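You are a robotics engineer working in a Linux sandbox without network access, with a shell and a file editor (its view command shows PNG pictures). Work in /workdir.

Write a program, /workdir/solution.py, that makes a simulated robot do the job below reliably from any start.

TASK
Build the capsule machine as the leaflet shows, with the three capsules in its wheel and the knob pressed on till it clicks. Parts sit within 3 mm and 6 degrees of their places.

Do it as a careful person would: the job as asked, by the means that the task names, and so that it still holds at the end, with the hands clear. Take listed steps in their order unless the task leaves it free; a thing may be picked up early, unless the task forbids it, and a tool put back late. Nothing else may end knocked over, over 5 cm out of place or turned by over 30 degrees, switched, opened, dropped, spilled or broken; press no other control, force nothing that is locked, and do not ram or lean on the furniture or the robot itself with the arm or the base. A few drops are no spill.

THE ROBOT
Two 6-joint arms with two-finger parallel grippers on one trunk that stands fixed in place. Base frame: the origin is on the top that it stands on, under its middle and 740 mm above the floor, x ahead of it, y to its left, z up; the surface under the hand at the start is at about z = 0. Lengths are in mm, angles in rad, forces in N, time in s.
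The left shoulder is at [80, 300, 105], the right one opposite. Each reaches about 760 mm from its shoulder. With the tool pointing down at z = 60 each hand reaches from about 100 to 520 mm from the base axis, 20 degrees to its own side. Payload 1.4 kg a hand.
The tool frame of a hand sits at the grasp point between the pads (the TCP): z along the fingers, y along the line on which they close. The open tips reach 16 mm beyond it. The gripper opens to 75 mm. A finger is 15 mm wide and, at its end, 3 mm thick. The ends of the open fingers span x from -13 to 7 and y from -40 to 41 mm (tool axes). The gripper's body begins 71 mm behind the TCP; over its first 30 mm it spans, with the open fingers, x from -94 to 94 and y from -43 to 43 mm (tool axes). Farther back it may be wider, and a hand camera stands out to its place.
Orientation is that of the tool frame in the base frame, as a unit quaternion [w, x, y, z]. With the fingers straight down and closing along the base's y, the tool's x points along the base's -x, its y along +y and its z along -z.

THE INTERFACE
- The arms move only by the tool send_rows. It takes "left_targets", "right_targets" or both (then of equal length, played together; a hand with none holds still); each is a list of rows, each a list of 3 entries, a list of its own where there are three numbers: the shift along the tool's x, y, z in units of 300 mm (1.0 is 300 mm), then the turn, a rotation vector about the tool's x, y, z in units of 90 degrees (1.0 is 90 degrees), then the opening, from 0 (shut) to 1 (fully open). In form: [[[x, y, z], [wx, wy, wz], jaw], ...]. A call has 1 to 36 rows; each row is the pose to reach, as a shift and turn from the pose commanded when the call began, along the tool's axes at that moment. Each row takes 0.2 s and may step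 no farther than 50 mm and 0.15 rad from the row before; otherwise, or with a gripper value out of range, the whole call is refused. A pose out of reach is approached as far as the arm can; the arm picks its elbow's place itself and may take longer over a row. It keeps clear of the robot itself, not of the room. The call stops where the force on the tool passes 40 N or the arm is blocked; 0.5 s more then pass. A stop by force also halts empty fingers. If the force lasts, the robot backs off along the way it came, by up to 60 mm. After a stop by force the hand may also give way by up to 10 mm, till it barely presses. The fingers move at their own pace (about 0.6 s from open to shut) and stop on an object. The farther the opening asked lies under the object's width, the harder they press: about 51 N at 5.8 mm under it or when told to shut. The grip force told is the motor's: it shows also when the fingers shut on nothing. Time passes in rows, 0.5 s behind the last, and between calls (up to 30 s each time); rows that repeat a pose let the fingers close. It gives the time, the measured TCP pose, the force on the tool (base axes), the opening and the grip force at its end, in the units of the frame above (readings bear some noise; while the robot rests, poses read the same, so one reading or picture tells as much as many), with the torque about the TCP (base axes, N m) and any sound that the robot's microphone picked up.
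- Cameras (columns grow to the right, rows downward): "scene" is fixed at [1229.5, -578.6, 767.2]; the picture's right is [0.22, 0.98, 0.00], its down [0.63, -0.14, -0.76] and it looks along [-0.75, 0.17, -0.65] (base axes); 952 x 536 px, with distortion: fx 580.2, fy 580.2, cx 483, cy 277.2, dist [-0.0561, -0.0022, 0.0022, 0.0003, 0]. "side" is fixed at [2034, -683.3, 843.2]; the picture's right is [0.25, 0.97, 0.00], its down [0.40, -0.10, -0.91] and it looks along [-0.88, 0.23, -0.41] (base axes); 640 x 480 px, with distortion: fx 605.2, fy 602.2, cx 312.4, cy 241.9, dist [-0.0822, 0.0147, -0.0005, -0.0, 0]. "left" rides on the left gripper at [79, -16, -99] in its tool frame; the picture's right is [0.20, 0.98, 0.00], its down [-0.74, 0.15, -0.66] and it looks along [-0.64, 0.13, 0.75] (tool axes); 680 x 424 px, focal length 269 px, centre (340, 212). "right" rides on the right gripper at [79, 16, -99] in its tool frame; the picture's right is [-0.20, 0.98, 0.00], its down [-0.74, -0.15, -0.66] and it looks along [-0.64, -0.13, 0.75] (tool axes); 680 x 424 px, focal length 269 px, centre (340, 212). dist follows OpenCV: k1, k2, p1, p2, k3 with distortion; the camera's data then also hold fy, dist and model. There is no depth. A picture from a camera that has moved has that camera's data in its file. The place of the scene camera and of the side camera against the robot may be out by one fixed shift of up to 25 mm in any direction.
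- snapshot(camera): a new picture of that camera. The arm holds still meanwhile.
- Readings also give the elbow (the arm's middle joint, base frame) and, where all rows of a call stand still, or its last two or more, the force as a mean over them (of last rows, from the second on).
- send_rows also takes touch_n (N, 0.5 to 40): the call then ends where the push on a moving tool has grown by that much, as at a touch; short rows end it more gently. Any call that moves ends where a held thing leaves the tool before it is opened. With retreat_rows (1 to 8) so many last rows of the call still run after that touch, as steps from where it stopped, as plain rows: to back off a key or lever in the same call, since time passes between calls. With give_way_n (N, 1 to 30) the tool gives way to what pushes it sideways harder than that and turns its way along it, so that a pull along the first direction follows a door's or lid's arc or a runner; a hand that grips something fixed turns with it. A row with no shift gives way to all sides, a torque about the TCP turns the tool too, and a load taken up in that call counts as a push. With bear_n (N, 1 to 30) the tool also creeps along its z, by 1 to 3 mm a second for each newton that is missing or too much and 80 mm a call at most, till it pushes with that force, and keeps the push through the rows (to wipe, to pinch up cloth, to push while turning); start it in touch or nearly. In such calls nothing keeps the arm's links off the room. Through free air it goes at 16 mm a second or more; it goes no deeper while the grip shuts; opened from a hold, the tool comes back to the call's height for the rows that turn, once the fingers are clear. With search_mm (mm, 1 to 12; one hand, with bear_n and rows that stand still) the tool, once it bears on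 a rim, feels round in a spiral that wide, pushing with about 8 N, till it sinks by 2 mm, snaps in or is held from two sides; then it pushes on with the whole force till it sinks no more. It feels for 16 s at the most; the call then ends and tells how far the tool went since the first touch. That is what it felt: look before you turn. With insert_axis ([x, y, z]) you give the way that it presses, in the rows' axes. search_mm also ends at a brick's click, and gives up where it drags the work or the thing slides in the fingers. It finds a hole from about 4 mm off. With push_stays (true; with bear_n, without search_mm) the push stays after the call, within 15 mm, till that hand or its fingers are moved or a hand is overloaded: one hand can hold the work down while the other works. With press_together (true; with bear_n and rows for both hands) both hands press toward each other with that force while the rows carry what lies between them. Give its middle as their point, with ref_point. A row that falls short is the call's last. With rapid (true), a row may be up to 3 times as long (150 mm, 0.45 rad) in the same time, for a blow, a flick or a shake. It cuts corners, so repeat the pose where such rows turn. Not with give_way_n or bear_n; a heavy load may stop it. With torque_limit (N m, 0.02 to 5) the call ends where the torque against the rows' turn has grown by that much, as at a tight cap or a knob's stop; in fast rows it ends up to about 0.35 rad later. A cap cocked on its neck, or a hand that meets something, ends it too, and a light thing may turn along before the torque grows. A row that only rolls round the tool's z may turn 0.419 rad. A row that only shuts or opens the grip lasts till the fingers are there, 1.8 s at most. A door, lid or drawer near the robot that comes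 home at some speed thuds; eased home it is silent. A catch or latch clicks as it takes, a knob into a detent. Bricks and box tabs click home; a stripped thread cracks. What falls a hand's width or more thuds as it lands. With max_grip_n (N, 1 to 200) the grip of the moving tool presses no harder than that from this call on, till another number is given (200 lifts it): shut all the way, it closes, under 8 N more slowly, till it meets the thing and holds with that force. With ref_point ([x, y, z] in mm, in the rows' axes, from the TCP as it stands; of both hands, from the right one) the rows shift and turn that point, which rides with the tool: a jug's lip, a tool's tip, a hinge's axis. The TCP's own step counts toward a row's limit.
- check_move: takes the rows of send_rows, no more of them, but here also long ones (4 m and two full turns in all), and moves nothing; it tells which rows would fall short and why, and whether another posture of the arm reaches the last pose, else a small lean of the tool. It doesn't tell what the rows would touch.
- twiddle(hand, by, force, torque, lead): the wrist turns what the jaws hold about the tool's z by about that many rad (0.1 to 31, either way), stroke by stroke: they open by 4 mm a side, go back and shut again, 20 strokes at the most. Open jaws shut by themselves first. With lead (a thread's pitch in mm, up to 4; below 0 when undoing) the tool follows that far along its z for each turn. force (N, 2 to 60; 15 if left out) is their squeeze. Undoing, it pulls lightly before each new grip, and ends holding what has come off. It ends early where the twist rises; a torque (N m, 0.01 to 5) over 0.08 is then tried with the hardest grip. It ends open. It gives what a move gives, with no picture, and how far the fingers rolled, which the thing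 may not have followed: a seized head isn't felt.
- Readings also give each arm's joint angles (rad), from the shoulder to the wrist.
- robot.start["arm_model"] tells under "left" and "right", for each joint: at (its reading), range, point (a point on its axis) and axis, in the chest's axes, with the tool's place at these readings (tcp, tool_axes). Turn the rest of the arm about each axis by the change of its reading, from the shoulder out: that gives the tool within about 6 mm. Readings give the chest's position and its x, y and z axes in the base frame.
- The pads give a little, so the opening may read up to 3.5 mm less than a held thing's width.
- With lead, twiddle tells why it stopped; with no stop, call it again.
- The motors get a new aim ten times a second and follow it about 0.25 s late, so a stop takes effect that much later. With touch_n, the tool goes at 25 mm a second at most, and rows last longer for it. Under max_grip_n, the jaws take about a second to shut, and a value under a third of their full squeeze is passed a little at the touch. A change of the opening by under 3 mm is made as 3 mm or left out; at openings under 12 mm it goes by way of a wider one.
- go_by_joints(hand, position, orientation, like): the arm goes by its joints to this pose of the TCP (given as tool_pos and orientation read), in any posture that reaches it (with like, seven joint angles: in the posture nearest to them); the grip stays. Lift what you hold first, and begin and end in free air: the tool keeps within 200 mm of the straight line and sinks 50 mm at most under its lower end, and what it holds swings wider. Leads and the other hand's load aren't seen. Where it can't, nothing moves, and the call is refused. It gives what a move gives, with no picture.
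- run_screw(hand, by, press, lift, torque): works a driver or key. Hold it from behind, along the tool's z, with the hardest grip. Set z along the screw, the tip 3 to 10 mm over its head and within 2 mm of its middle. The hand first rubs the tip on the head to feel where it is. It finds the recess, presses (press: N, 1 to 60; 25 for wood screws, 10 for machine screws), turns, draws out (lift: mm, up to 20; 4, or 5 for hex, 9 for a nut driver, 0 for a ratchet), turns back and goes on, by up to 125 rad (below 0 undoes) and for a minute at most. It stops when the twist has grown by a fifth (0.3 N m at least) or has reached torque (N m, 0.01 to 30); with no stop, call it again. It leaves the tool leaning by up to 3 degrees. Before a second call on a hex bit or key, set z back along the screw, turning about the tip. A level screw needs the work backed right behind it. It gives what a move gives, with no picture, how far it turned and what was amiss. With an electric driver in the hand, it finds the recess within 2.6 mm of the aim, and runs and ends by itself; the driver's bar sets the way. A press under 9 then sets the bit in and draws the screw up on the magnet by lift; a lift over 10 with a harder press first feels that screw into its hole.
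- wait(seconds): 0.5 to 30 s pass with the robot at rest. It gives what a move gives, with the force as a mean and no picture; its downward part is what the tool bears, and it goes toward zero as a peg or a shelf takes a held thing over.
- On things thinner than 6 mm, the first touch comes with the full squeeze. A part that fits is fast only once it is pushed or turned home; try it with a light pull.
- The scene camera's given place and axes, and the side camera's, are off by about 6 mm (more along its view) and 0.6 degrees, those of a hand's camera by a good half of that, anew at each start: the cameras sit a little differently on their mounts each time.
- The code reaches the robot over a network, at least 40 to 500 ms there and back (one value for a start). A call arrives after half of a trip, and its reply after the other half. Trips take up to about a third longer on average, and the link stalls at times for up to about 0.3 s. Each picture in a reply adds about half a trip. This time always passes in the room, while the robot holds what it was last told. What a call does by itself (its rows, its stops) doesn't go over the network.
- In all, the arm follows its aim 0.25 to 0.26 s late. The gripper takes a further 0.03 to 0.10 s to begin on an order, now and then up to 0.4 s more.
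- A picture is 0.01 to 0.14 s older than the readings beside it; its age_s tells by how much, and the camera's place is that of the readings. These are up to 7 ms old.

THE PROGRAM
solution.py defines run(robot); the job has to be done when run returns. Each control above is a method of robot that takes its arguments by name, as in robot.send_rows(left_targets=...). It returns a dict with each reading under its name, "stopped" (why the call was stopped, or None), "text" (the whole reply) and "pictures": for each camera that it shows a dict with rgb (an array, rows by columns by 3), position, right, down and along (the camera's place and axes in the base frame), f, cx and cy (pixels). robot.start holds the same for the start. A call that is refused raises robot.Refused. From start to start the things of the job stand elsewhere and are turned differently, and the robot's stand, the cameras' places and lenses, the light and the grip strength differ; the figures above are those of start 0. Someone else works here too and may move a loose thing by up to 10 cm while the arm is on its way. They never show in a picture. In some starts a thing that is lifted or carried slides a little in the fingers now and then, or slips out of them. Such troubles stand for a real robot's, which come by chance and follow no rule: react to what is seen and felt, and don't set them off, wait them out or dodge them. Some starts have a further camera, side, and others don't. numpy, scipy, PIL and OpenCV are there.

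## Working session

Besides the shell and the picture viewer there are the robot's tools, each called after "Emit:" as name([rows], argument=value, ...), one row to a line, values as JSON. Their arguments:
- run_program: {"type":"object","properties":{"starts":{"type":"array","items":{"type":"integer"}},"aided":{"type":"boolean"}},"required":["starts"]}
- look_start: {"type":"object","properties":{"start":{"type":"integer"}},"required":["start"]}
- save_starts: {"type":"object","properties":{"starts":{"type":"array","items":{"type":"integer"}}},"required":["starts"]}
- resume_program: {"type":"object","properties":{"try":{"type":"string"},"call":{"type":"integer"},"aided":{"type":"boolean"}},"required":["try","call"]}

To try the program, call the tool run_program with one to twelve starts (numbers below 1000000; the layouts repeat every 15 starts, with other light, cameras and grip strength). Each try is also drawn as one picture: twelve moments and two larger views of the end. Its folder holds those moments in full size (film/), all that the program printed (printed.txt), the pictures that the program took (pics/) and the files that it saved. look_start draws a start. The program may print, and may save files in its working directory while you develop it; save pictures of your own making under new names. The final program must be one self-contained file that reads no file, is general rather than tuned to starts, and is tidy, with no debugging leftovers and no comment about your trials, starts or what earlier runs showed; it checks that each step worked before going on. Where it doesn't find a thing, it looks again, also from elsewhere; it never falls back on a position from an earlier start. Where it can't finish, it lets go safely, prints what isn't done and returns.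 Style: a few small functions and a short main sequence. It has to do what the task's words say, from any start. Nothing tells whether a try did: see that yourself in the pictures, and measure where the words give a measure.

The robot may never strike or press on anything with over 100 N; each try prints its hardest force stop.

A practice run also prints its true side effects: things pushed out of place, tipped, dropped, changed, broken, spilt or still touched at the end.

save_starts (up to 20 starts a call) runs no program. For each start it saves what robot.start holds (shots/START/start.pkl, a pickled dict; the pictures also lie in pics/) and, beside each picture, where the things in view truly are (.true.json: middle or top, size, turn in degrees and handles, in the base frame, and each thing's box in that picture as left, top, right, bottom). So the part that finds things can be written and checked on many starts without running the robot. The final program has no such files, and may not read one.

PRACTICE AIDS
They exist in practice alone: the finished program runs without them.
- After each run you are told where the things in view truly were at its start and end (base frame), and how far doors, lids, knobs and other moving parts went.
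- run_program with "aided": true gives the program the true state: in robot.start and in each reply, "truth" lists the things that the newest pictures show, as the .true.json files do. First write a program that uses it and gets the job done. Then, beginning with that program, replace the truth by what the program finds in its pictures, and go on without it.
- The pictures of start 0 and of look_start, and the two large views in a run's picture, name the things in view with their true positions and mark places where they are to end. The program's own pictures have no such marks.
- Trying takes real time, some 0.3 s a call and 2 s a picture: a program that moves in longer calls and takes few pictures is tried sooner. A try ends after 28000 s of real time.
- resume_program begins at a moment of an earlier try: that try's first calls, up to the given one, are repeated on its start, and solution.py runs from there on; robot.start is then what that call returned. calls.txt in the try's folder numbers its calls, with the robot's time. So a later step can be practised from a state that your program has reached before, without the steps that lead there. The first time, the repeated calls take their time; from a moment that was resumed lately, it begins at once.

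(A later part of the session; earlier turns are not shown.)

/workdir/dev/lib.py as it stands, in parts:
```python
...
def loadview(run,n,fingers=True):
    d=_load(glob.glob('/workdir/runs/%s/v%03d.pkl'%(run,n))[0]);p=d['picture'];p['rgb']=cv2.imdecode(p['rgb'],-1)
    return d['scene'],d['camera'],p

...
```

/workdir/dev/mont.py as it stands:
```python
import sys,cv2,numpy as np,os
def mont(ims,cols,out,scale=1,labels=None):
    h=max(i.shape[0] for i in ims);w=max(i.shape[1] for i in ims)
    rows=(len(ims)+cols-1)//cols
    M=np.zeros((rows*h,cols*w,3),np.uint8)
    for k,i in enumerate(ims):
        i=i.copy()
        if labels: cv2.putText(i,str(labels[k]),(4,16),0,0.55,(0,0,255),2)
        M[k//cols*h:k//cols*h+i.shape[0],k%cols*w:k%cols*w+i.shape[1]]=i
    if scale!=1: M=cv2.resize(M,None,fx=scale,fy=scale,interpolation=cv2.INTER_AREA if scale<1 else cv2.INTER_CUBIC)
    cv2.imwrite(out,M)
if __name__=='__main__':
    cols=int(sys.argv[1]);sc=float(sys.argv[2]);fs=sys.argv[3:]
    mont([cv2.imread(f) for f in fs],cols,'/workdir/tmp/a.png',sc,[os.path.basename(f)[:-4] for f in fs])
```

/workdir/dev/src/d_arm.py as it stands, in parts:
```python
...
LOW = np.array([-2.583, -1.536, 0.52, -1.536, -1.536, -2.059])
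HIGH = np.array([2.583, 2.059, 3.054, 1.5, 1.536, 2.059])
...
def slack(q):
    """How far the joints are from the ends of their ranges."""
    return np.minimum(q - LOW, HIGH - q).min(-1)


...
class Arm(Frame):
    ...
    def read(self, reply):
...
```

```bash
cd /workdir && cat dev/src/i_motion.py dev/src/j_steps.py
```

```text
# ---------------------------------------------------------------- moving and looking

def between(A, B):
    """Poses along the straight line from A to B."""
    step = twist(inv(A) @ B)
    count = 2 + int(norm(step[:3]) / 3 + norm(step[3:]) / 0.03)
    return A @ untwist(np.outer(np.linspace(0, 1, count), step))


def reachable(path, margin):
    """The first stretch of a path, as far as the joints keep within their ranges."""
    return path[np.cumprod(slack(path) > margin) > 0]


def paced(commands, step):
    """Rows along a path of joint angles, at most `step` mm apart and slower at both ends."""
    moves = norm(np.diff(chain(commands)[:, 6, :3, 3], axis=0), axis=1)
    effort = np.r_[0, np.cumsum(np.maximum(moves / step, np.abs(np.diff(commands, axis=0)).sum(1) / 0.13) + 1e-9)]
    count = int(effort[-1]) + 1
    speeds = np.r_[0.5, np.ones(count), 0.6, 0.3, 0.1] if count > 5 else np.ones(count)
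    marks = np.cumsum(speeds) / speeds.sum() * effort[-1]
    return np.stack([np.interp(marks, effort, column) for column in commands.T], 1)


class Rig:
    """Drives the soft arms to where they truly should be, and takes the pictures."""

    def __init__(self, robot):
        self.robot, self.scene, self.clicks = robot, Scene(robot.start), 0
        for arm in self.scene.arms.values():
            self.anchor(arm)

    def call(self, tool, **arguments):
        try:
            reply = getattr(self.robot, tool)(**arguments)
        except self.robot.Refused as refusal:
            raise Trouble(f'{tool} was refused: {refusal}') from refusal
        for arm in self.scene.arms.values():
            arm.read(reply)
        self.clicks += len(re.findall('heard:.*(?:snap|click)', reply['text']))
        return reply

    def anchor(self, arm):
        """Command the pose that the arm is in, so that rows have a known origin."""
        q, s = arm.q + arm.sag, arm.side
        T = arm.home @ chain(q)[6]
        arm.command, arm.way = q, np.zeros(6)
        with contextlib.suppress(Trouble):
            self.call('go_by_joints', hand=arm.hand, position=T[:3, 3].tolist(),
                      orientation=np.roll(Rotation.from_matrix(T[:3, :3]).as_quat(), 1).tolist(),
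                      like=[float(a) for a in (s * q[0], q[1], 0, q[2], q[3], s * q[4] + np.pi / 2, s * q[5])])

    def play(self, arm, commands, step=30, **options):
        """Run through commanded joint angles."""
        commands = paced(np.vstack([arm.command, commands]), step)
        for part in np.array_split(commands, 1 + len(commands) // 25):
            moves = twist(inv(chain(arm.command)[6]) @ chain(part)[:, 6]) / np.repeat([300, np.pi / 2], 3)
            rows = [[move[:3].tolist(), move[3:].tolist(), arm.jaw / 75] for move in moves]
            reply = self.call('send_rows', **{arm.hand + '_targets': rows}, **options)
            arm.command = part[-1]
            if arm.held and ('left the tool' in reply['text'] or arm.opening < 0.4 * PINCHES[arm.held.kind].width):
                arm.held.lose()
                arm.held = None
                self.anchor(arm)
                raise Trouble(f'the {arm.hand} hand has lost its load')
            if reply['stopped'] or 'out of reach' in reply['text']:
                self.anchor(arm)
            if reply['stopped']:
                raise Trouble(f'the {arm.hand} arm was stopped: {reply["stopped"]}')

    def follow(self, arm, path, step=30, free=True, push=0):
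        """Bring the joints along a path, through free air or in touch with something."""
        if slack(path).min() < -0.02:
            raise Trouble(f'out of reach for the {arm.hand} arm')
        start = arm.q
        self.play(arm, arm.commands(path, push), step)
        short = norm(twist(inv(arm.tool.world) @ arm.links(path[-1])[6]) / spread(22, 7))
        if free and (short > 1 or short > 0.15 and norm(arm.force) > 16):
            self.anchor(arm)
            raise Trouble(f'the {arm.hand} arm is held up')
        if free:
            arm.learn(start, path[-1])

    def lift_clear(self, arm):
        """Bring the hand and its load out from between other things, straight up if the arm can."""
        skip = [self.scene.other(arm)]
        heights = np.arange(0, 140, 5)
        column = reachable(arm.solve(up(heights) @ arm.tool.world), min(0.03, slack(arm.q) - 0.005))
        if len(column):
            gap = clearance(self.scene, arm, column, skip=skip, load=arm.held)
            if gap[0] < (12 if arm.held else 4) and gap.max() > gap[0] + 2:
                self.rise(arm, heights[(gap > min(13, gap.max() - 1)).argmax()] + 5)
        if (0 if arm.held else -15) < clearance(self.scene, arm, arm.q, skip=skip, load=arm.held) < 8:
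            self.follow(arm, way_out(self.scene, arm), 10, free=False)

    def travel(self, arm, q, insist=True):
        """Go to a posture by a clear way; the other arm makes room if it must."""
        arm.claims = []
        if np.abs(q - arm.q).max() > 0.02:
            self.lift_clear(arm)
            try:
                path = route(self.scene, arm, q)
            except Trouble:
                if not insist:
                    raise
                self.park(self.scene.other(arm))
                path = route(self.scene, arm, q)
            self.follow(arm, path, 36)

    def approach(self, arm, T, height):
        """Go to a pose in the clear above T, at least this high if possible, and keep the space down to T free."""
        scene, other = self.scene, self.scene.other(arm)
        column = reachable(arm.solve(up(np.arange(0, height + 80, 4)) @ T), 0.01)
        if len(column) < 2:
            raise Trouble(f'out of reach for the {arm.hand} arm')
        gap = clearance(scene, arm, column, skip=[other], load=arm.held)
        clear = (gap > min(13, gap.max() - 2)) & (np.arange(len(column)) >= min(height / 4, len(column) - 1))
        ends = column[[0, clear.argmax() if clear.any() else -1]]
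        other.claims = []
        if (clearance(scene, arm, ends, load=arm.held) < np.minimum(
                clearance(scene, arm, ends, skip=[other], load=arm.held), 12)).any():
            self.park(other)
        self.travel(arm, ends[1])
        arm.claims = list(ends)

    def glide(self, arm, T, step=12, free=True):
        self.follow(arm, arm.solve(between(arm.tool.world, T)), step, free)

    def settle(self, arm, T, tolerance=0.6):
        for _ in range(5):
            off = twist(inv(arm.tool.world) @ T)
            if norm(off * [1, 1, 1, 50, 50, 50]) < tolerance:
                break
            self.glide(arm, T)

    def rise(self, arm, height):
        """Go straight up, as far as the arm can."""
        path = reachable(arm.solve(between(arm.tool.world, up(height) @ arm.tool.world)), min(0.03, slack(arm.q) - 0.005))
        if len(path) > 1:
            self.follow(arm, path, 10, free=False)

    def jaws(self, arm, opening, **options):
        """Work the fingers while the joints are at ease."""
        if arm.way.any():
            arm.way, arm.extra = np.zeros((2, 6))
            self.play(arm, arm.q + arm.sag)
        arm.jaw = opening
        self.play(arm, arm.command, **options)

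    def look(self, camera, skip=()):
        """A new view, pinned down by the things in it."""
        scene = self.scene
        view = scene.new_view(camera, self.robot.snapshot(camera=camera)['pictures'][camera])
        if camera in scene.arms and not scene.arms[camera].held:
            scene.fit_fingers(view, scene.arms[camera])
        scene.settle_view(view, skip)
        return view

    def sees(self, camera, *bodies):
        """Fit things in a new view; tell whether the last of them shows."""
        view = self.look(camera, bodies)
        return [self.scene.fit(view, body) for body in bodies][-1]

    def aim(self, arm, target, distance, rise, heading=None):
        """Bring an arm's camera to bear on a point; give its name, or the fixed camera's if it cannot be done."""
        self.lift_clear(arm)
        try:
            path = route(self.scene, arm, viewpoint(self.scene, arm, target, distance, rise * DEG, heading))
        except Trouble:
            return 'scene'
        arm.claims = []
        self.follow(arm, path, 36)
        return arm.hand

    def park(self, arm):
        self.travel(arm, PARK[arm.hand], insist=False)


# ---------------------------------------------------------------- finding

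LOOKOUTS = [('right', 330, 130), ('right', 0, 150), ('right', -300, 30), ('left', -300, 200), ('left', -330, 40),
            ('left', -90, 220)]


def find_seated(scene, body, views):
    """Look for a lost thing in the seats into which it may have fallen."""
    def support(seat):
        body.put(seat.frame, seat.place, np.zeros(6))
        body.loosen(scene.play(body) * 0.6)
        matches = [scene.match(view, body) for view in views]
        return sum(match.score - 0.5 for match in matches if match.count >= 20)

    seats = [seat for seat in empty_seats(scene) if seat.kind == body.kind]
    seat = max(seats + (free_spots(scene, body) if body.kind == 'pane' else []), key=support, default=None)
    if seat and support(seat) > 0.25:
        body.found = any([scene.fit(view, body) for view in views])
        if body.found and seat.frame is scene.housing and body.kind != 'knob' and seated(body, seat):
            body.seat = seat
    return body.found


def search(scene, views):
    """Look for everything that is missing; tell whether all is known."""
    fixed = [view for view in views if view.camera == 'scene']
    for kind in COUNTS:
        for body in scene.all(kind):
            if not (body.found or body.fallen and find_seated(scene, body, views)
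                    or kind != 'pane' and scene.find(body, views)
                    or kind not in ('post', 'pane') and len(views) > 1 and scene.find(body, fixed)):
                break
    return all(body.known for body in scene.bodies)


def blind_spot(views):
    """The place among the parts that the hands' cameras have seen least of."""
    spots = carry(TABLE, mesh(np.arange(-460, 500, 40), np.arange(-140, 320, 40), [60]))
    seen = sum((v.shows(carry(inv(v.frame.world), spots)) for v in views if v.camera != 'scene'), RANDOM.random(len(spots)))
    return spots[((cdist(spots, spots) < 110) @ 0.2 ** seen).argmax()]


def lookouts(scene):
    """Hands and points to look at: where things were lost, the whole table, then what was seen least."""
    def hand(target, turn):
        return 'left' if turn % 2 and norm(target - scene.arms['left'].foot.local[:3, 3]) < 550 else 'right'

    lost = [body.lost_at for body in scene.bodies if not body.found and body.lost_at is not None]
    yield from [(hand(target, k), target) for target in lost for k in range(3)]
    yield from [(side, carry(TABLE, np.array([x, y, 30]))[0]) for side, x, y in LOOKOUTS]
    for k in range(10):
        target = blind_spot(scene.views)
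        yield hand(target, k), target


def look_round(rig, at_least):
    """Look at the table from one place after another till every thing is found."""
    scene, views = rig.scene, []
    for k, (hand, target) in enumerate(lookouts(scene)):
        if k % len(LOOKOUTS) == 0:
            for arm in scene.arms.values() if k else []:
                rig.park(arm)
            views.append(rig.look('scene'))
        if k >= at_least and search(scene, views[-7:]):
            return
        arm, heading = scene.arms[hand], None if k < at_least else RANDOM.uniform(0, 7)
        rig.park(scene.other(arm))
        views.append(rig.look(rig.aim(arm, target, 260 + max(scene.unseen_height(), 120), 70, heading)))
    if not search(scene, views[-7:]):
        raise Trouble('not found: ' + ', '.join(b.kind for b in scene.bodies if not b.found))


def survey(rig):
    scene = rig.scene
    view = scene.new_view('scene', rig.robot.start['pictures']['scene'])
    for body in 3 * [scene.all(kind)[0] for kind in ('housing', 'deck', 'wheel', 'lid', 'leaflet')]:
        if not body.found:
            scene.find(body, [view])
    for arm in scene.arms.values():
        rig.follow(arm, np.linspace(arm.q, np.r_[arm.q[0], -0.45, 1, 1.3, arm.q[4:]], 30))
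    look_round(rig, len(LOOKOUTS))


# ---------------------------------------------------------------- taking and placing

def grasp(rig, arm, body, grip):
    """Shut the fingers on a thing; the pads centre it and square it."""
    pinch, wider = PINCHES[body.kind], bulge(body.kind, grip)
    rig.jaws(arm, 0, max_grip_n=pinch.force)
    if not -5 < arm.opening - pinch.width < 2.5 + wider:
        reading = arm.opening
        rig.jaws(arm, pinch.opening)
        raise Trouble(f'no grip on the {body.kind}: the fingers read {reading:.0f} mm')
    body.attach(arm.tool)
    body.loosen(body.free * spread(1, 1.5))
    arm.held, body.seat, body.tried = body, None, []
    across, pad = grip[:3, 1], carry(grip, pinch.pad * Z)[0]
    rows = np.array([np.r_[across, np.cross(pad, across)] / 0.5, np.r_[0, 0, 0, np.cross(Z, across)] / DEG,
                     np.r_[0, 0, 0, Z] / DEG * (pinch.yaws is not ALL_ROUND and wider < 1)])
    rig.scene.belief.observe(arm.tool, body, inv(grip), rows.T @ rows, np.zeros(6))


def pick(rig, arm, body, grip):
    """Come down on a thing under the hand's own camera, take it and lift it."""
    planned, height = body.world, stand_off(body.shape, body.world, grip)
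    body.tried.append(planned @ grip)
    rig.park(rig.scene.other(arm))
    rig.jaws(arm, PINCHES[body.kind].opening)
    rig.approach(arm, planned @ grip, height)
    for k, level in enumerate((height - 14, min(height / 3, 14), 0)):
        check = rig.scene.fit if k or body.parent else rig.scene.review
        if check(rig.look(arm.hand, [body]), body) is False:
            (body.parent if body.parent is rig.scene.rack else body).lose()
            raise Trouble(f'the {body.kind} is not where it was')
        turns = symmetries(body.kind)
        body.turn(turns[norm(twist(inv(planned) @ body.world @ turns)[:, 3:], axis=1).argmin()])
        if norm(twist(inv(planned) @ body.world) * body.free / spread(14, 12)) > 1:
            raise Trouble(f'the {body.kind} has moved')
        rig.settle(arm, up(level) @ body.world @ grip, 2 if level else 1.2)
    rig.sees(arm.hand, body)
    rig.settle(arm, body.world @ grip, 1.5)
    grasp(rig, arm, body, grip)
    rig.rise(arm, 45)
    body.jiggle(0.7, 1)
    rig.sees(arm.hand, body)


class Placing:
    """A held thing on its way down to a seat, watched by two cameras."""

    def __init__(self, rig, arm, seat, goal):
        self.rig, self.arm, self.body, self.seat, self.goal = rig, arm, arm.held, seat, goal
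        self.drop, self.grip = goal[2, 3] - seat.place[2, 3], inv(arm.held.local)
        self.mouth, self.aside = max(seat.entry - self.drop, 0), np.zeros(2)
        merits = entries(rig.scene, arm, arm.held, seat, (seat.frame.world @ goal @ self.grip)[None], self.drop)
        self.lean = seat.leans[merits.argmax()] * DEG * seat.place[:3, 0]
        self.cameras, self.watched, self.clicks = [arm.hand], [self.body], rig.clicks
        if seat.frame not in (rig.scene.housing, rig.scene.table):
            self.watched.insert(0, seat.frame)

    def station(self, height):
        """The thing's pose this far above its goal: wide of a wall beside the seat, and leaning till it is inside."""
        above = (height - self.mouth) / 30
        shift = np.r_[self.aside, height] + self.seat.detour * np.clip(above - 0.3, 0, 1) * Y
        return pose(self.goal[:3, 3] + shift, self.lean * np.clip(above + 1, 0, 1)) @ pose(-self.goal[:3, 3]) @ self.goal

    def tool(self, height):
        return self.seat.frame.world @ self.station(height) @ inv(self.body.local)

    def offset(self):
        """How the thing is shifted and turned from its way down, and its height, in the axes of what it goes on."""
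        now = self.body.seen_from(self.seat.frame)
        height = now[2, 3] - self.goal[2, 3]
        due = self.station(height)
        return (twist(inv(due) @ now).reshape(2, 3) @ due[:3, :3].T).ravel() + np.r_[height * Z, 0, 0, 0]

    def height(self):
        return self.offset()[2]

    def miss(self):
        """How far the thing's foot is from lying straight above its goal."""
        return norm(self.offset() * [1, 1, 0, 20, 20, self.body.shape.bounds.half[0] * self.body.free[5]])

    def watch(self):
        self.body.jiggle(0.3, 0.4)
        for camera in self.cameras:
            self.rig.sees(camera, *self.watched)
        if norm(twist(self.grip @ self.body.local)[3:5] * self.body.free[3]) > 14 * DEG:
            raise Trouble(f'the {self.body.kind} has swung in the fingers')

    def check_site(self):
        """Make sure that what the thing is to go on has not been moved meanwhile."""
        site = self.seat.frame
        if site is not self.rig.scene.table and not (far := self.rig.sees('scene', site)):
            if not (near := self.rig.sees(self.cameras[-1], site)) and False in (far, near):
                raise Trouble(f'the {site.kind} has moved')

    def hover(self):
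        rig, scene = self.rig, self.rig.scene
        rig.approach(self.arm, up(-90) @ self.tool(90), self.mouth + 16)
        if self.seat.frame in (scene.housing, scene.rack):
            self.check_site()
            target = carry(self.seat.frame.world @ self.goal, 0.7 * self.mouth * Z)[0]
            steep = self.body.kind in ('ramp', 'capsule')
            self.cameras.append(rig.aim(scene.other(self.arm), target, 210, 50 if steep else 25))
        elif self.body.kind == 'wheel':
            self.cameras.append('scene')
        self.check_site()
        self.body.jiggle(1, 1.5)

    def align(self):
        """Bring the thing just above the mouth of its seat."""
        for _ in range(4):
            self.watch()
            if self.miss() < 1.5 and self.height() < self.mouth + 11:
                break
            if self.height() > self.mouth + 24:
                self.rig.settle(self.arm, self.tool(self.height()), 1.2)
            self.rig.settle(self.arm, self.tool(self.mouth + 8), 1.2)
        for height in (5, 3, 1.5, 1.5, 1.5):
            if self.height() > self.mouth + 2.5 or self.miss() > 0.8:
                self.rig.glide(self.arm, self.tool(self.mouth + height))

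    def lower(self, height, push=0):
        path = self.arm.solve(between(self.arm.tool.world, self.tool(height)))
        self.rig.follow(self.arm, path, 5, False, push)

    def sink(self, gentle):
        """Go down in steps till the thing is home or held up; near the mouth, by more than `gentle` newtons."""
        height, push, force = self.height(), 0, self.arm.force[2]
        while height > (4 if self.drop else 0.3) and push < (3 if height < 2.5 else 9):
            step = 5 if height > self.mouth - 5 else 12
            self.lower(max(height - step, -2), push)
            gain, height = height - self.height(), self.height()
            push = max(push + 2.5 * (gain < 1.5) - 2.5 * (gain > 0.7 * step), 0)
            if height > self.mouth - 15 and self.arm.force[2] - force > gentle:
                break

    def press(self):
        """Push harder and harder, once more after the click; tell whether it came."""
        for push in range(8, 50, 3):
            clicked = self.rig.clicks > self.clicks
            self.lower(max(self.height() - 1, -3), push)
            if clicked or norm(self.arm.force) > 35:
                break
        return self.rig.clicks > self.clicks

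    def insert(self):
        """Lower the thing into its seat; where it is held up, lift it and try a little to the side."""
        home, felt, guided = self.seat.home, 0, False
        for k in range(7):
            if not guided:
                self.align()
            self.sink(6 + 0.5 * k if self.body.kind == 'pane' else 30)
            inside = self.height() < max(home + 1, min(self.mouth / 2, 13))
            felt += inside
            self.watch()
            if self.body.kind == 'knob' and self.seat.frame is self.rig.scene.housing:
                if self.height() < self.mouth - 6 and self.press():
                    return
            elif self.height() < home or felt == 2:
                return
            grooved = self.body.kind == 'pane' and self.height() < self.mouth - 12
            guided = grooved and not guided and abs(self.offset()[3:5]).max() < 4 * DEG
            if grooved:
                self.lower(self.height() + 3)
            elif not inside:
                self.aside = np.clip(0.3 * self.aside - 0.7 * self.offset()[:2] + RANDOM.normal(0, 0.3 * k, 2), -2.5, 2.5)
            if not guided:
                self.rig.rise(self.arm, self.mouth + 9 - self.height())
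        raise Trouble(f'the {self.body.kind} does not go in')

    def release(self):
        rig, arm, body, seat = self.rig, self.arm, self.body, self.seat
        rig.glide(arm, arm.tool.world, free=False)
        rig.jaws(arm, max(arm.opening, PINCHES[body.kind].width) + 11)
        arm.held, body.fallen = None, bool(self.goal[2, 2] < 0.5)
        if seat.frame is rig.scene.table:
            body.rest(body.world, 2, 2)
        else:
            body.put(seat.frame, up(-self.drop) @ self.goal, body.free * spread(0.5, 0.5))
        rig.rise(arm, stand_off(body.shape, body.world, arm.tool.seen_from(body)))

    def confirm(self, body, seat):
        """See that a thing lies where it was put, if need be from new sides."""
        rig, votes, body.seat = self.rig, 0, None
        others = (rig.aim(self.arm, body.world[:3, 3], 150 + body.shape.height, 60, heading) for heading in (0, 2, 4))
        for camera in itertools.chain(self.cameras, others):
            body.loosen(rig.scene.play(body) * (0.3 + self.drop / 40))
            shows = rig.sees(camera, body)
            votes += bool(shows) - (shows is False and body.kind == 'pane')
            if shows and votes > 0:
                if seat.frame is not rig.scene.housing:
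                    return
                if body.kind == 'knob' or seated(body, seat):
                    body.seat = seat
                    return
        if votes <= 0:
            body.lose()
        raise Trouble(f'the {body.kind} does not sit in its place')


def seated(body, seat):
    off = twist(inv(seat.place @ symmetries(body.kind)) @ body.local)
    lateral, vertical = dict(capsule=(19, 7), ramp=(2.6, 2.5)).get(body.kind, (5, 2.5))
    return ((norm(off[:, :2], axis=1) < lateral) & (off[:, 2] < vertical) & (off[:, 2] > -2 * vertical)
            & (norm((off * body.free)[:, 3:], axis=1) < 5 * DEG)).any()


def move(rig, plan):
    """Take a thing to a seat; capsules that the wheel has passed over are checked again."""
    if not plan.arm.held:
        pick(rig, plan.arm, plan.body, plan.grip)
    placing = Placing(rig, plan.arm, plan.seat, plan.goal)
    placing.hover()
    placing.insert()
    placing.release()
    placing.confirm(plan.body, plan.seat)
    for capsule in rig.scene.all('capsule'):
        if capsule.seat and plan.body.kind == 'wheel':
            placing.confirm(capsule, capsule.seat)


def rake(rig, arm, body, path):
    """Lower a pocket of the held wheel over a thing and draw it along the table."""
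    wheel, cover = arm.held, inv(body.world) @ path[0]
    placing = Placing(rig, arm, Seat('wheel', body, cover, body.shape.height - cover[2, 3]), cover)
    placing.hover()
    placing.insert()
    body.rest(path[-1] @ inv(cover), 6, 10)
    rig.follow(arm, arm.solve(path @ inv(wheel.local)), 8, free=False)
    rig.rise(arm, 80)
```

```bash
cd /workdir && cat dev/src/k_run.py; cat dev/G.sh dev/U.sh; bash dev/G.sh 037_start196 168 178 | cut -c1-220 | head -70
```

```text
# ---------------------------------------------------------------- the job

def take_stock(rig):
    """Check in the fixed camera that the loose things are where they were; find what is missing."""
    scene = rig.scene
    view = rig.look('scene')
    for body in scene.known():
        if body.parent is None and body.kind not in ('mast', 'rack', 'post'):
            scene.follow_up(view, body)
    if not all(body.known for body in scene.bodies):
        look_round(rig, 1)


def recover(rig):
    """Lift both hands clear after a mishap."""
    for arm in rig.scene.arms.values():
        rig.rise(arm, 30)
        rig.lift_clear(arm)
    for arm in rig.scene.arms.values():
        if not arm.held:
            with contextlib.suppress(Trouble):
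                rig.park(arm)


def out_of_reach(scene, wanted=12):
    """The things that have to be raked nearer, the farthest first, then those that may lie in their way."""
    loose = [b for b in scene.all('capsule') + scene.all('lid') if b.parent is None and b.fetches < 3]
    loose.sort(key=lambda b: -norm(b.seen_from(scene.arms['right'].foot)[:2, 3]))
    far = [b for b in loose if handiness(scene, b) < wanted]
    return far and far + [b for b in loose if b not in far and b.fetches < 1]


def fetch(rig):
    """Make one move toward raking a thing into reach with the wheel; tell whether there was one."""
    arm, wheel = rig.scene.arms['right'], rig.scene.all('wheel')[0]
    for body in out_of_reach(rig.scene):
        if plan := plan_rake(rig.scene, arm, wheel, body):
            body.fetches += 1 if arm.held else 0.4
            rake(rig, arm, body, plan.goal) if arm.held else pick(rig, arm, wheel, plan.grip)
            return True
    return False


def advance(rig):
    """Make one move toward the finished machine."""
    scene = rig.scene
    take_stock(rig)
    seats, wheel = empty_seats(scene), scene.all('wheel')[0]
    kind, idle = seats[0].kind, not any(arm.held for arm in scene.arms.values())
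    if kind in ('capsule', 'lid') and idle and wheel.fetches < 2 and out_of_reach(scene, 10 if len(seats) == 3 else -10):
        move(rig, plan_aside(scene, scene.arms['right'], wheel))
        wheel.fetches += 1
    elif not (kind == 'wheel' and fetch(rig)):
        move(rig, plan_move(scene, [b for b in scene.all(kind) if not b.seat], seats))


def persevere(rig, task, *arguments):
    """Do a task, and begin it again after each mishap."""
    for _ in range(5):
        with contextlib.suppress(Trouble):
            return task(rig, *arguments)
        with contextlib.suppress(Trouble):
            recover(rig)
    return task(rig, *arguments)


def build(rig):
    for _ in range(60):
        if empty_seats(rig.scene):
            persevere(rig, advance)


def let_go(rig, arm):
    """Set down whatever a hand still holds, and withdraw it."""
    if arm.held:
        move(rig, plan_aside(rig.scene, arm, arm.held))
    rig.park(arm)


def run(robot):
    rig = Rig(robot)
    try:
        persevere(rig, survey)
        build(rig)
    except Trouble as trouble:
        print('Stopped:', trouble)
    for arm in rig.scene.arms.values():
        try:
            persevere(rig, let_go, arm)
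        except Trouble as trouble:
            print(f'The {arm.hand} hand is not clear:', trouble)
    missing = [body.kind for body in rig.scene.bodies if body.kind in PINCHES and not body.seat]
    print('Not in place: ' + ', '.join(missing) if missing else 'The capsule machine is built.')
#!/bin/bash
awk -v a=$2 -v b=$3 '{v=substr($0,2,3)+0} v>=a && v<=b' /workdir/runs/$1/log.txt | grep -v "fingers\|True q0.[6-9]${4:+\|$4}" | sed -E 's/ t *[0-9]+ cpu *[0-9]+//; s/  +/ /g; s/\[ /[/g; s/(miss \[[^]]*\]) \[[^]]*\]/\1/; s/\.([] ])/\1/g; s/-?0\.0( |$)/0\1/g; s/ open.*//; s/^\[([0-9]+) c *([0-9]+)\]/\1/; s/ fit v[0-9]+//; s/ \| (m[0-9]+|0 0 0 0 0 0) *$//' | cut -c1-120
for r in "$@"; do python - $r <<'P'
import sys,re,collections
D=collections.OrderedDict()
for l in open(sys.argv[1]+'/log.txt'):
    m=re.match(r'\[ *(\d+).*?\] +(?:TROUBLE (.*)|said.*?(\w+) hand out of reach.*?would (meet [^;]*))',l)
    if m:
        t=re.sub(r' F\[.*|: .*|\bthe |\bis |\bhas ','',m[2]) if m[2] else m[3]+' '+m[4]
        D.setdefault(t,[]).append(m[1])
    if 'Error' in l: D.setdefault(l.strip()[:90],[]).append('')
print(sys.argv[1].split('start')[1]+':',*['%s %s%s;'%(k,' '.join(v[:6]),'+'*len(v[6:])) for k,v in D.items()])
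P
done
168 view right
168 ADVANCE capsule
169 view scene
169 PLAN capsule0 right merit 31 tilt 8 grip [-1 1 23] to housing 0 34.0 120 0 0 105.0
169 move l 568 to [329 361 364] miss [1 0.4 1 ] F [1 -0 2]
169 move r 308 to [471 -527 60] miss [1.3 0.2 1 ] F [-5 3 -1]
170 view right
170 move r 17 to [469 -528 45] miss [-0.5 -0.3 -2.6] F [7 -4 1]
170 move r 3 to [469 -528 45] miss [1.3 1.2 -0.1] F [0 -1 -1]
171 view right
171 move r 8 to [470 -526 35] miss [-0.8 0 -0.1] F [5 -3 0]
172 view right
172 move r 12 to [470 -525 23] miss [1.8 -2 2.7] F [4 -3 1]
172 move r 4 to [470 -525 23] miss [-1.6 0.2 -4.2] F [4 -2 -0]
172 move r 4 to [470 -525 23] miss [-0.1 -0.6 0.7] F [-5 3 -0]
173 view right
173 move r 3 to [470 -525 23] miss [-3.6 2.9 -1.8] F [1 -1 1]
173 move r 5 to [470 -525 23] miss [0 -0.4 0.1] F [-5 4 -1]
173 GRASP off -0.3 -0.2 0 -0.1 -0.1 0.1 -> -1.9 0 -1.5 -0.1 -0.5 0.2
173 move r 45 to [471 -526 70] miss [1.4 -0.6 1.9] F [-5 1 -2]
174 view right
174 move r 25 to [473 -527 97] miss [2.4 -0.5 3.9] F [-5 2 -2]
174 move r 0 to [475 -527 100] miss [6.2 -2.3 1.6] F [-5 3 -2]
174 TROUBLE dropped capsule
174 move l 30 to [330 361 393] miss [0.7 -0.5 1.5] F [-1 0 -2]
174 TROUBLE out of reach for the right arm
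174 move l 31 to [329 361 364] miss [0.6 0.6 -0.8] F [2 -1 3]
174 ADVANCE capsule
175 view scene
175 leaflet True q0.59 n315 s1.7 | 0 -0.1 0.1 0 0 0
176 view scene
176 TROUBLE out of reach for the right arm
176 move l 30 to [330 361 393] miss [-0.4 -1.2 2.7] F [-2 1 -3]
176 TROUBLE out of reach for the right arm
176 move l 32 to [329 361 364] miss [0.7 1.1 0.4] F [1 1 2]
176 ADVANCE capsule
177 view scene
177 leaflet True q0.57 n314 s1.5 | 0 -0.1 0.1 0 0 0
178 view scene
178 TROUBLE out of reach for the right arm
178 move l 30 to [330 362 395] miss [1.4 -0.4 2.9] F [-2 0 -4]
178 TROUBLE out of reach for the right arm
178 move l 33 to [329 361 364] miss [-0.4 -0.8 -0.2] F [0 -0 3]
178 ADVANCE capsule
```

```bash
cd /workdir && cat dev/lib.py | head -60; tail -5 runs/037_start196/plays.txt | cut -c1-300; grep -n "" runs/037_start196/plays.txt | grep " right" | tail -4 | cut -c1-300
```

```text
import glob,os,pickle,json,sys,time
os.environ.setdefault('OPENBLAS_NUM_THREADS','1')
for _f in sorted(glob.glob('/workdir/dev/src/*.py')): exec(compile(open(_f).read(),_f,'exec'))
sys.path.insert(0,'/workdir/dev')
from mont import mont
np.set_printoptions(precision=2,suppress=True,linewidth=170)
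NAME={'machine housing':'housing','capsule ramp':'ramp','catch cup':'cup','deck plate':'deck','dosing wheel':'wheel','prize capsule':'capsule','grooved post':'post','window pane':'pane'}
def truthparts(tr):
    P=[]
    for t in tr:
        n=NAME.get(t['name'],t['name']);T=about(Z,t['yaw']*DEG,[*t['centre'][:2],t['foot_top_z'][0]])
        if n=='housing': T=T@pose((0,30,0))
        P.append([n,T])
    return P
def overlay(rgb,view,scene,sc=2,only=None):
    im=cv2.resize((255*(rgb[...,::-1]/255.)**.8).astype(np.uint8),None,fx=sc,fy=sc,interpolation=cv2.INTER_CUBIC)
    for i,b in enumerate(scene):
        if only is not None and i not in only: continue
        try: p,_,_=view.outline([b],scene[:i]+scene[i+1:],1500)
        except ValueError: continue
        for x,y in (view.project(p)+.5)*sc-.5: cv2.circle(im,(int(round(x)),int(round(y))),1 if sc>=2 else 0,(255,0,255) if b[0].colour not in('purple','red') else (0,255,0),-1)
    return im
def load(s):
    st=pickle.load(open(f'/workdir/shots/{s}/start.pkl','rb'))
    tr=truthparts(json.load(open(f'/workdir/shots/{s}/pics/000_scene.true.json'))['things'])
    return st,tr
def errs(sc,tr):
    B=[b for b in sc.known() if b.kind in('housing','deck','wheel')]
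    A=np.array([b.world[:2,3] for b in B]);Tt=np.array([[T for n,T in tr if n==b.kind][0][:2,3] for b in B])
    a,b=A-A.mean(0),Tt-Tt.mean(0);ang=np.arctan2((a[:,0]*b[:,1]-a[:,1]*b[:,0]).sum(),(a*b).sum())
    G=pose([*Tt.mean(0),0])@about(Z,ang)@pose([*-A.mean(0),0]);o={}
    for b in sc.known():
        c=[twist(inv(T)@G@b.world) for n,T in tr if n==b.kind]
        if c:
            e=min(c,key=lambda e:norm(e[:2]));p=PERIOD.get(b.kind,360)
            o[b]=(norm(e[:2]),(e[5]/DEG+p/2)%p-p/2 if p else 0)
    return o,G
def truescene(s):
    st,tr=load(s);sc=Scene(st);v=sc.new_view('scene',st['pictures']['scene'])
    used=[]
    for n,T in tr:
        b=[b for b in sc.all(n) if not b.known][0];b.rest(T,.3,.3)
    for k in('deck','wheel','housing','ramp','cup')*2: sc.fit(v,sc.all(k)[0])
    return st,tr,sc,v
def fullscene(s):
    st,tr=load(s);sc=Scene(st);v=sc.new_view('scene',st['pictures']['scene'])
    for n,T in tr:
        if n!='pane': b=[b for b in sc.all(n) if not b.known][0];b.rest(T,.3,.3)
    P=[T for n,T in tr if n=='pane'];R=P[0].copy();R[:3,3]=np.mean([T[:3,3] for T in P],0)*[1,1,0];sc.rack.rest(R,.3,.3)
    for k in('deck','wheel','housing','ramp','cup')*2: sc.fit(v,sc.all(k)[0])
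    for k in('lid','leaflet','knob'): sc.find(sc.all(k)[0],[v])
    if not sc.all('knob')[0].found: sc.all('knob')[0].rest(pose((330,60,0)),1,1)
    return st,tr,sc,v
LAYOUTS=[0,1,2,33,4,5,6,7,8,9,10,11,12,13,14]
exec(open('/workdir/dev/harness.py').read())
def loadview(run,n,fingers=True):
    d=_load(glob.glob('/workdir/runs/%s/v%03d.pkl'%(run,n))[0]);p=d['picture'];p['rgb']=cv2.imdecode(p['rgb'],-1)
    return d['scene'],d['camera'],p

def runtruth(run):
683.000 -1.000 0.000 11.402 -11.001 59.473 76.776 0.275 0.401 11.142 -10.648 58.808 78.005 0.494 0.649 11.516 -17.074 74.313 68.698 0.218 -0.000 11.640 -17.728 75.041 67.720 -0.674 -0.650
684.000 -1.000 0.000 11.516 -17.074 74.313 68.698 0.218 -0.000 11.640 -17.728 75.041 67.720 -0.674 -0.650 11.287 -11.001 59.817 76.375 0.103 -0.115 11.086 -10.296 58.601 77.808 -0.709 -0.677
685.000 -1.000 0.000 11.287 -11.001 59.817 76.375 0.103 -0.115 11.086 -10.296 58.601 77.808 -0.709 -0.677 11.516 -17.475 74.886 68.698 -0.126 -0.115 11.623 -17.763 75.092 67.737 -0.891 -0.650
686.000 -1.000 0.000 11.516 -17.475 74.886 68.698 -0.126 -0.115 11.623 -17.763 75.092 67.737 -0.891 -0.650 11.287 -11.402 60.619 76.089 -0.413 -0.172 11.085 -10.775 59.332 77.723 -0.927 -0.677
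687.000 -1.000 0.000 11.287 -11.402 60.619 76.089 -0.413 -0.172 11.085 -10.775 59.332 77.723 -0.927 -0.677 11.516 -17.418 75.000 68.583 -0.126 -0.000 11.606 -17.677 74.972 67.754 0.442 0.476
```

```bash
cd /workdir && bash dev/G.sh 037_start186 44 56 | cut -c1-160 | head -70; bash dev/G.sh 037_start202 296 310 | cut -c1-160 | head -60
```

```text
44 view right
44 move r 15 to [335 -33 26] miss [-0.3 -1 -0.4] F [0 1 0]
45 view right
45 GRASP off 0.6 0.6 0.6 0.1 0.1 -0.1 -> -0.4 0.2 0.3 -0.1 -0.1 -0.1
45 move r 45 to [334 -32 71] miss [0.7 -0.1 1.5] F [-1 -0 -2]
46 view right
46 move r 25 to [335 -33 97] miss [1.5 1.5 2.1] F [-4 -4 -1]
46 move r 0 to [336 -31 99] miss [1.2 1.1 -1.8] F [4 2 1]
46 TROUBLE dropped ramp
46 move r 16 to [337 -30 113] miss [0.9 2 0.3] F [-4 -3 -2]
46 move l 30 to [328 367 382] miss [-1.3 -0.7 1.7] F [-1 -0 -4]
46 move r 589 to [243 -490 468] miss [-3.8 1.8 4.6] F [1 0 -1]
46 move l 31 to [327 367 351] miss [1.2 -0.2 -1.4] F [2 -0 2]
46 ADVANCE ramp
47 view scene
48 view scene
48 move r 528 to [275 -24 223] miss [0.5 -0.4 -0.2] F [1 -0 2]
49 view right
49 find ramp True 317.8 -22.9 0 0 0 179.0
49 PLAN ramp left merit -0 tilt 56 grip [-0 -5 23] to table 363.2 -43.5 0 0 0 180
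49 move r 527 to [243 -490 468] miss [-2.4 -0.8 1.4] F [1 1 0]
49 move l 459 to [318 -18 99] miss [2.1 0.3 1 ] F [0 1 1]
50 view left
50 move l 46 to [318 -18 54] miss [-2.6 1.1 -1 ] F [0 2 1]
50 move l 3 to [318 -18 54] miss [-1.7 1.7 -2.5] F [-4 1 -1]
50 move l 3 to [318 -18 54] miss [-0.4 -1.3 1.6] F [-1 1 -2]
50 move l 2 to [318 -18 54] miss [1.1 0.1 0.4] F [2 -0 -0]
51 view left
51 move l 15 to [318 -17 37] miss [-0.9 0.4 -0.2] F [-0 -0 2]
52 view left
52 move l 15 to [318 -17 23] miss [-0.9 -0.6 2.4] F [-1 2 8]
52 move l 3 to [318 -17 23] miss [-0 -0.2 2.5] F [-2 -0 8]
52 move l 3 to [318 -17 23] miss [0 -0.3 2 ] F [-2 0 8]
52 move l 2 to [318 -17 23] miss [0.4 -0.1 2.2] F [-2 -0 15]
52 TROUBLE the left arm is held up F[-4 3 16] dq[0.1 -2.6 -1.9 3.1 -1.3 -3.7]
52 move r 30 to [240 -490 500] miss [-0.2 2.5 4.6] F [0 1 -4]
52 move l 30 to [318 -17 58] miss [0.6 0.5 -1.8] F [-0 0 -2]
52 move r 36 to [243 -490 468] miss [0.9 -0.1 -2.7] F [2 1 3]
52 move l 482 to [324 367 348] miss [0.2 0.4 1 ] F [0 1 -2]
52 ADVANCE ramp
53 view scene
53 TROUBLE no grip brings the ramp to its place
53 move r 30 to [244 -490 496] miss [0.7 2 4.4] F [-1 -0 -4]
53 move l 30 to [323 369 379] miss [2.9 1.3 -0.6] F [-1 -0 -4]
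53 move r 32 to [243 -489 468] miss [0.3 0 -1.6] F [1 1 1]
53 move l 30 to [324 368 348] miss [5.6 -0.9 1.6] F [1 1 2]
53 ADVANCE ramp
54 view scene
55 view scene
55 move l 6 to [324 368 348] miss [1.7 0.8 3.3] F [1 0 -1]
55 move r 438 to [268 -114 244] miss [-1 1 3.9] F [1 1 1]
56 view right
56 find ramp True 317.7 -22.5 0 0 0 178.6
56 TROUBLE no grip brings the ramp to its place
56 move r 30 to [267 -112 277] miss [1.3 0.1 1.9] F [-0 -2 -2]
56 move l 30 to [325 368 381] miss [1.6 2.2 -1.5] F [-2 -1 -3]
56 move r 423 to [244 -490 469] miss [-0.6 2.1 2.2] F [2 1 -2]
56 move l 31 to [324 368 348] miss [3.4 -0.5 0.2] F [1 -1 2]
56 ADVANCE ramp
296 view scene
296 move l 571 to [195 -162 176] miss [0.2 -0.7 -0.7] F [0 0 1]
297 view scene
298 view right
299 view left
299 lid None q0.00 n0 s0
299 WATCH post -1.9 -0.9 45.1 -0.2 0.7 -1.4
299 move r 9 to [253 -283 167] miss [-0.1 0.5 -0.1] F [1 0 1]
300 view right
301 view left
301 lid None q0.00 n0 s0
301 WATCH post 0.8 -0.7 36.5 0 -0.5 -0.1
301 move r 4 to [253 -283 164] miss [0.5 0.3 0.6] F [0 -1 0]
301 move r 3 to [253 -283 162] miss [-0.1 -0.6 -0.3] F [0 -1 1]
301 move r 1 to [253 -283 161] miss [-0.1 -0.4 0.9] F [-0 -1 1]
301 move r 5 to [253 -283 157] miss [0.1 -0.2 0.1] F [-0 0 1]
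301 move r 5 to [253 -283 152] miss [0.4 0.5 0.3] F [1 -2 1]
301 move r 12 to [253 -283 140] miss [0.6 -0.7 -0.4] F [0 -2 0]
301 move r 10 to [253 -283 129] miss [0.3 0.3 2.2] F [0 -2 3]
301 SINK post 0 -0.5 0.2 -0.1 0 0.1
302 view right
302 lid None q0.00 n10 s0
302 knob True q0.51 n79 s2.3 | 1.6 -0.4 2.0 0.3 -0.1 -0.2
303 view left
303 lid None q0.00 n0 s0
303 WATCH post 0 0 0.4 0 0.1 0.6
303 move r 0 to [253 -283 132] miss [0.3 -0.2 0.2] F [0 -1 3]
303 move r 70 to [253 -284 202] miss [0.4 -0.1 -0.7] F [-1 0 -3]
303 RELEASE post 0 0 0 0 0 0
304 view right
304 ADVANCE post
305 view scene
305 TROUBLE no grip brings the post to its place
305 move r 16 to [253 -284 217] miss [1.8 -0.3 0.2] F [-1 0 -2]
305 move l 30 to [195 -163 205] miss [-0.6 0.3 -0.6] F [-1 0 -2]
305 move r 315 to [244 -488 456] miss [-1.7 -1.7 2 ] F [-1 0 1]
305 move l 564 to [324 365 358] miss [0.9 1 0.3] F [0 -1 -2]
305 ADVANCE post
306 view scene
307 view scene
307 TROUBLE no place to look from for the right arm
308 view scene
308 find post3 False 
308 move r 4 to [244 -488 456] miss [1.5 -1.4 -1 ] F [0 -1 3]
308 move l 565 to [78 -106 170] miss [2.1 -1.3 -2.5] F [0 0 1]
309 view left
309 lid None q0.00 n11 s0
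309 knob None q0.00 n0 s0
309 find post3 True 22.1 -145.3 12.5 20.2 -111.0 -108.6
309 TROUBLE no grip brings the post to its place
309 move r 30 to [246 -489 486] miss [0.1 -1.1 2.1] F [-0 -1 -4]
309 move l 30 to [80 -108 197] miss [-1.1 -0.3 1.2] F [-1 3 -2]
309 move r 33 to [244 -488 456] miss [-0.4 -1 -1.9] F [2 1 2]
309 move l 554 to [323 364 358] miss [-0.5 -0.6 0.2] F [2 -1 -1]
309 ADVANCE post
310 view scene
```

```bash
cd /workdir && cat > tmp/t.py <<'E'
exec(open('/workdir/dev/lib.py').read())
sc,cam,p=loadview('037_start196',175)
a=sc.arms['right'];print(a.q,LOW,HIGH,slack(a.q))
E
python tmp/t.py; python dev/show.py 037_start186 1 1.3 56o; cp tmp/a.png tmp/b.png; python dev/show.py 037_start202 1 1.3 309o
```

```text
[-0.55  0.93  0.5   1.45 -0.03  0.32] [-2.58 -1.54  0.52 -1.54 -1.54 -2.06] [2.58 2.06 3.05 1.5  1.54 2.06] -0.02300000000000002
```

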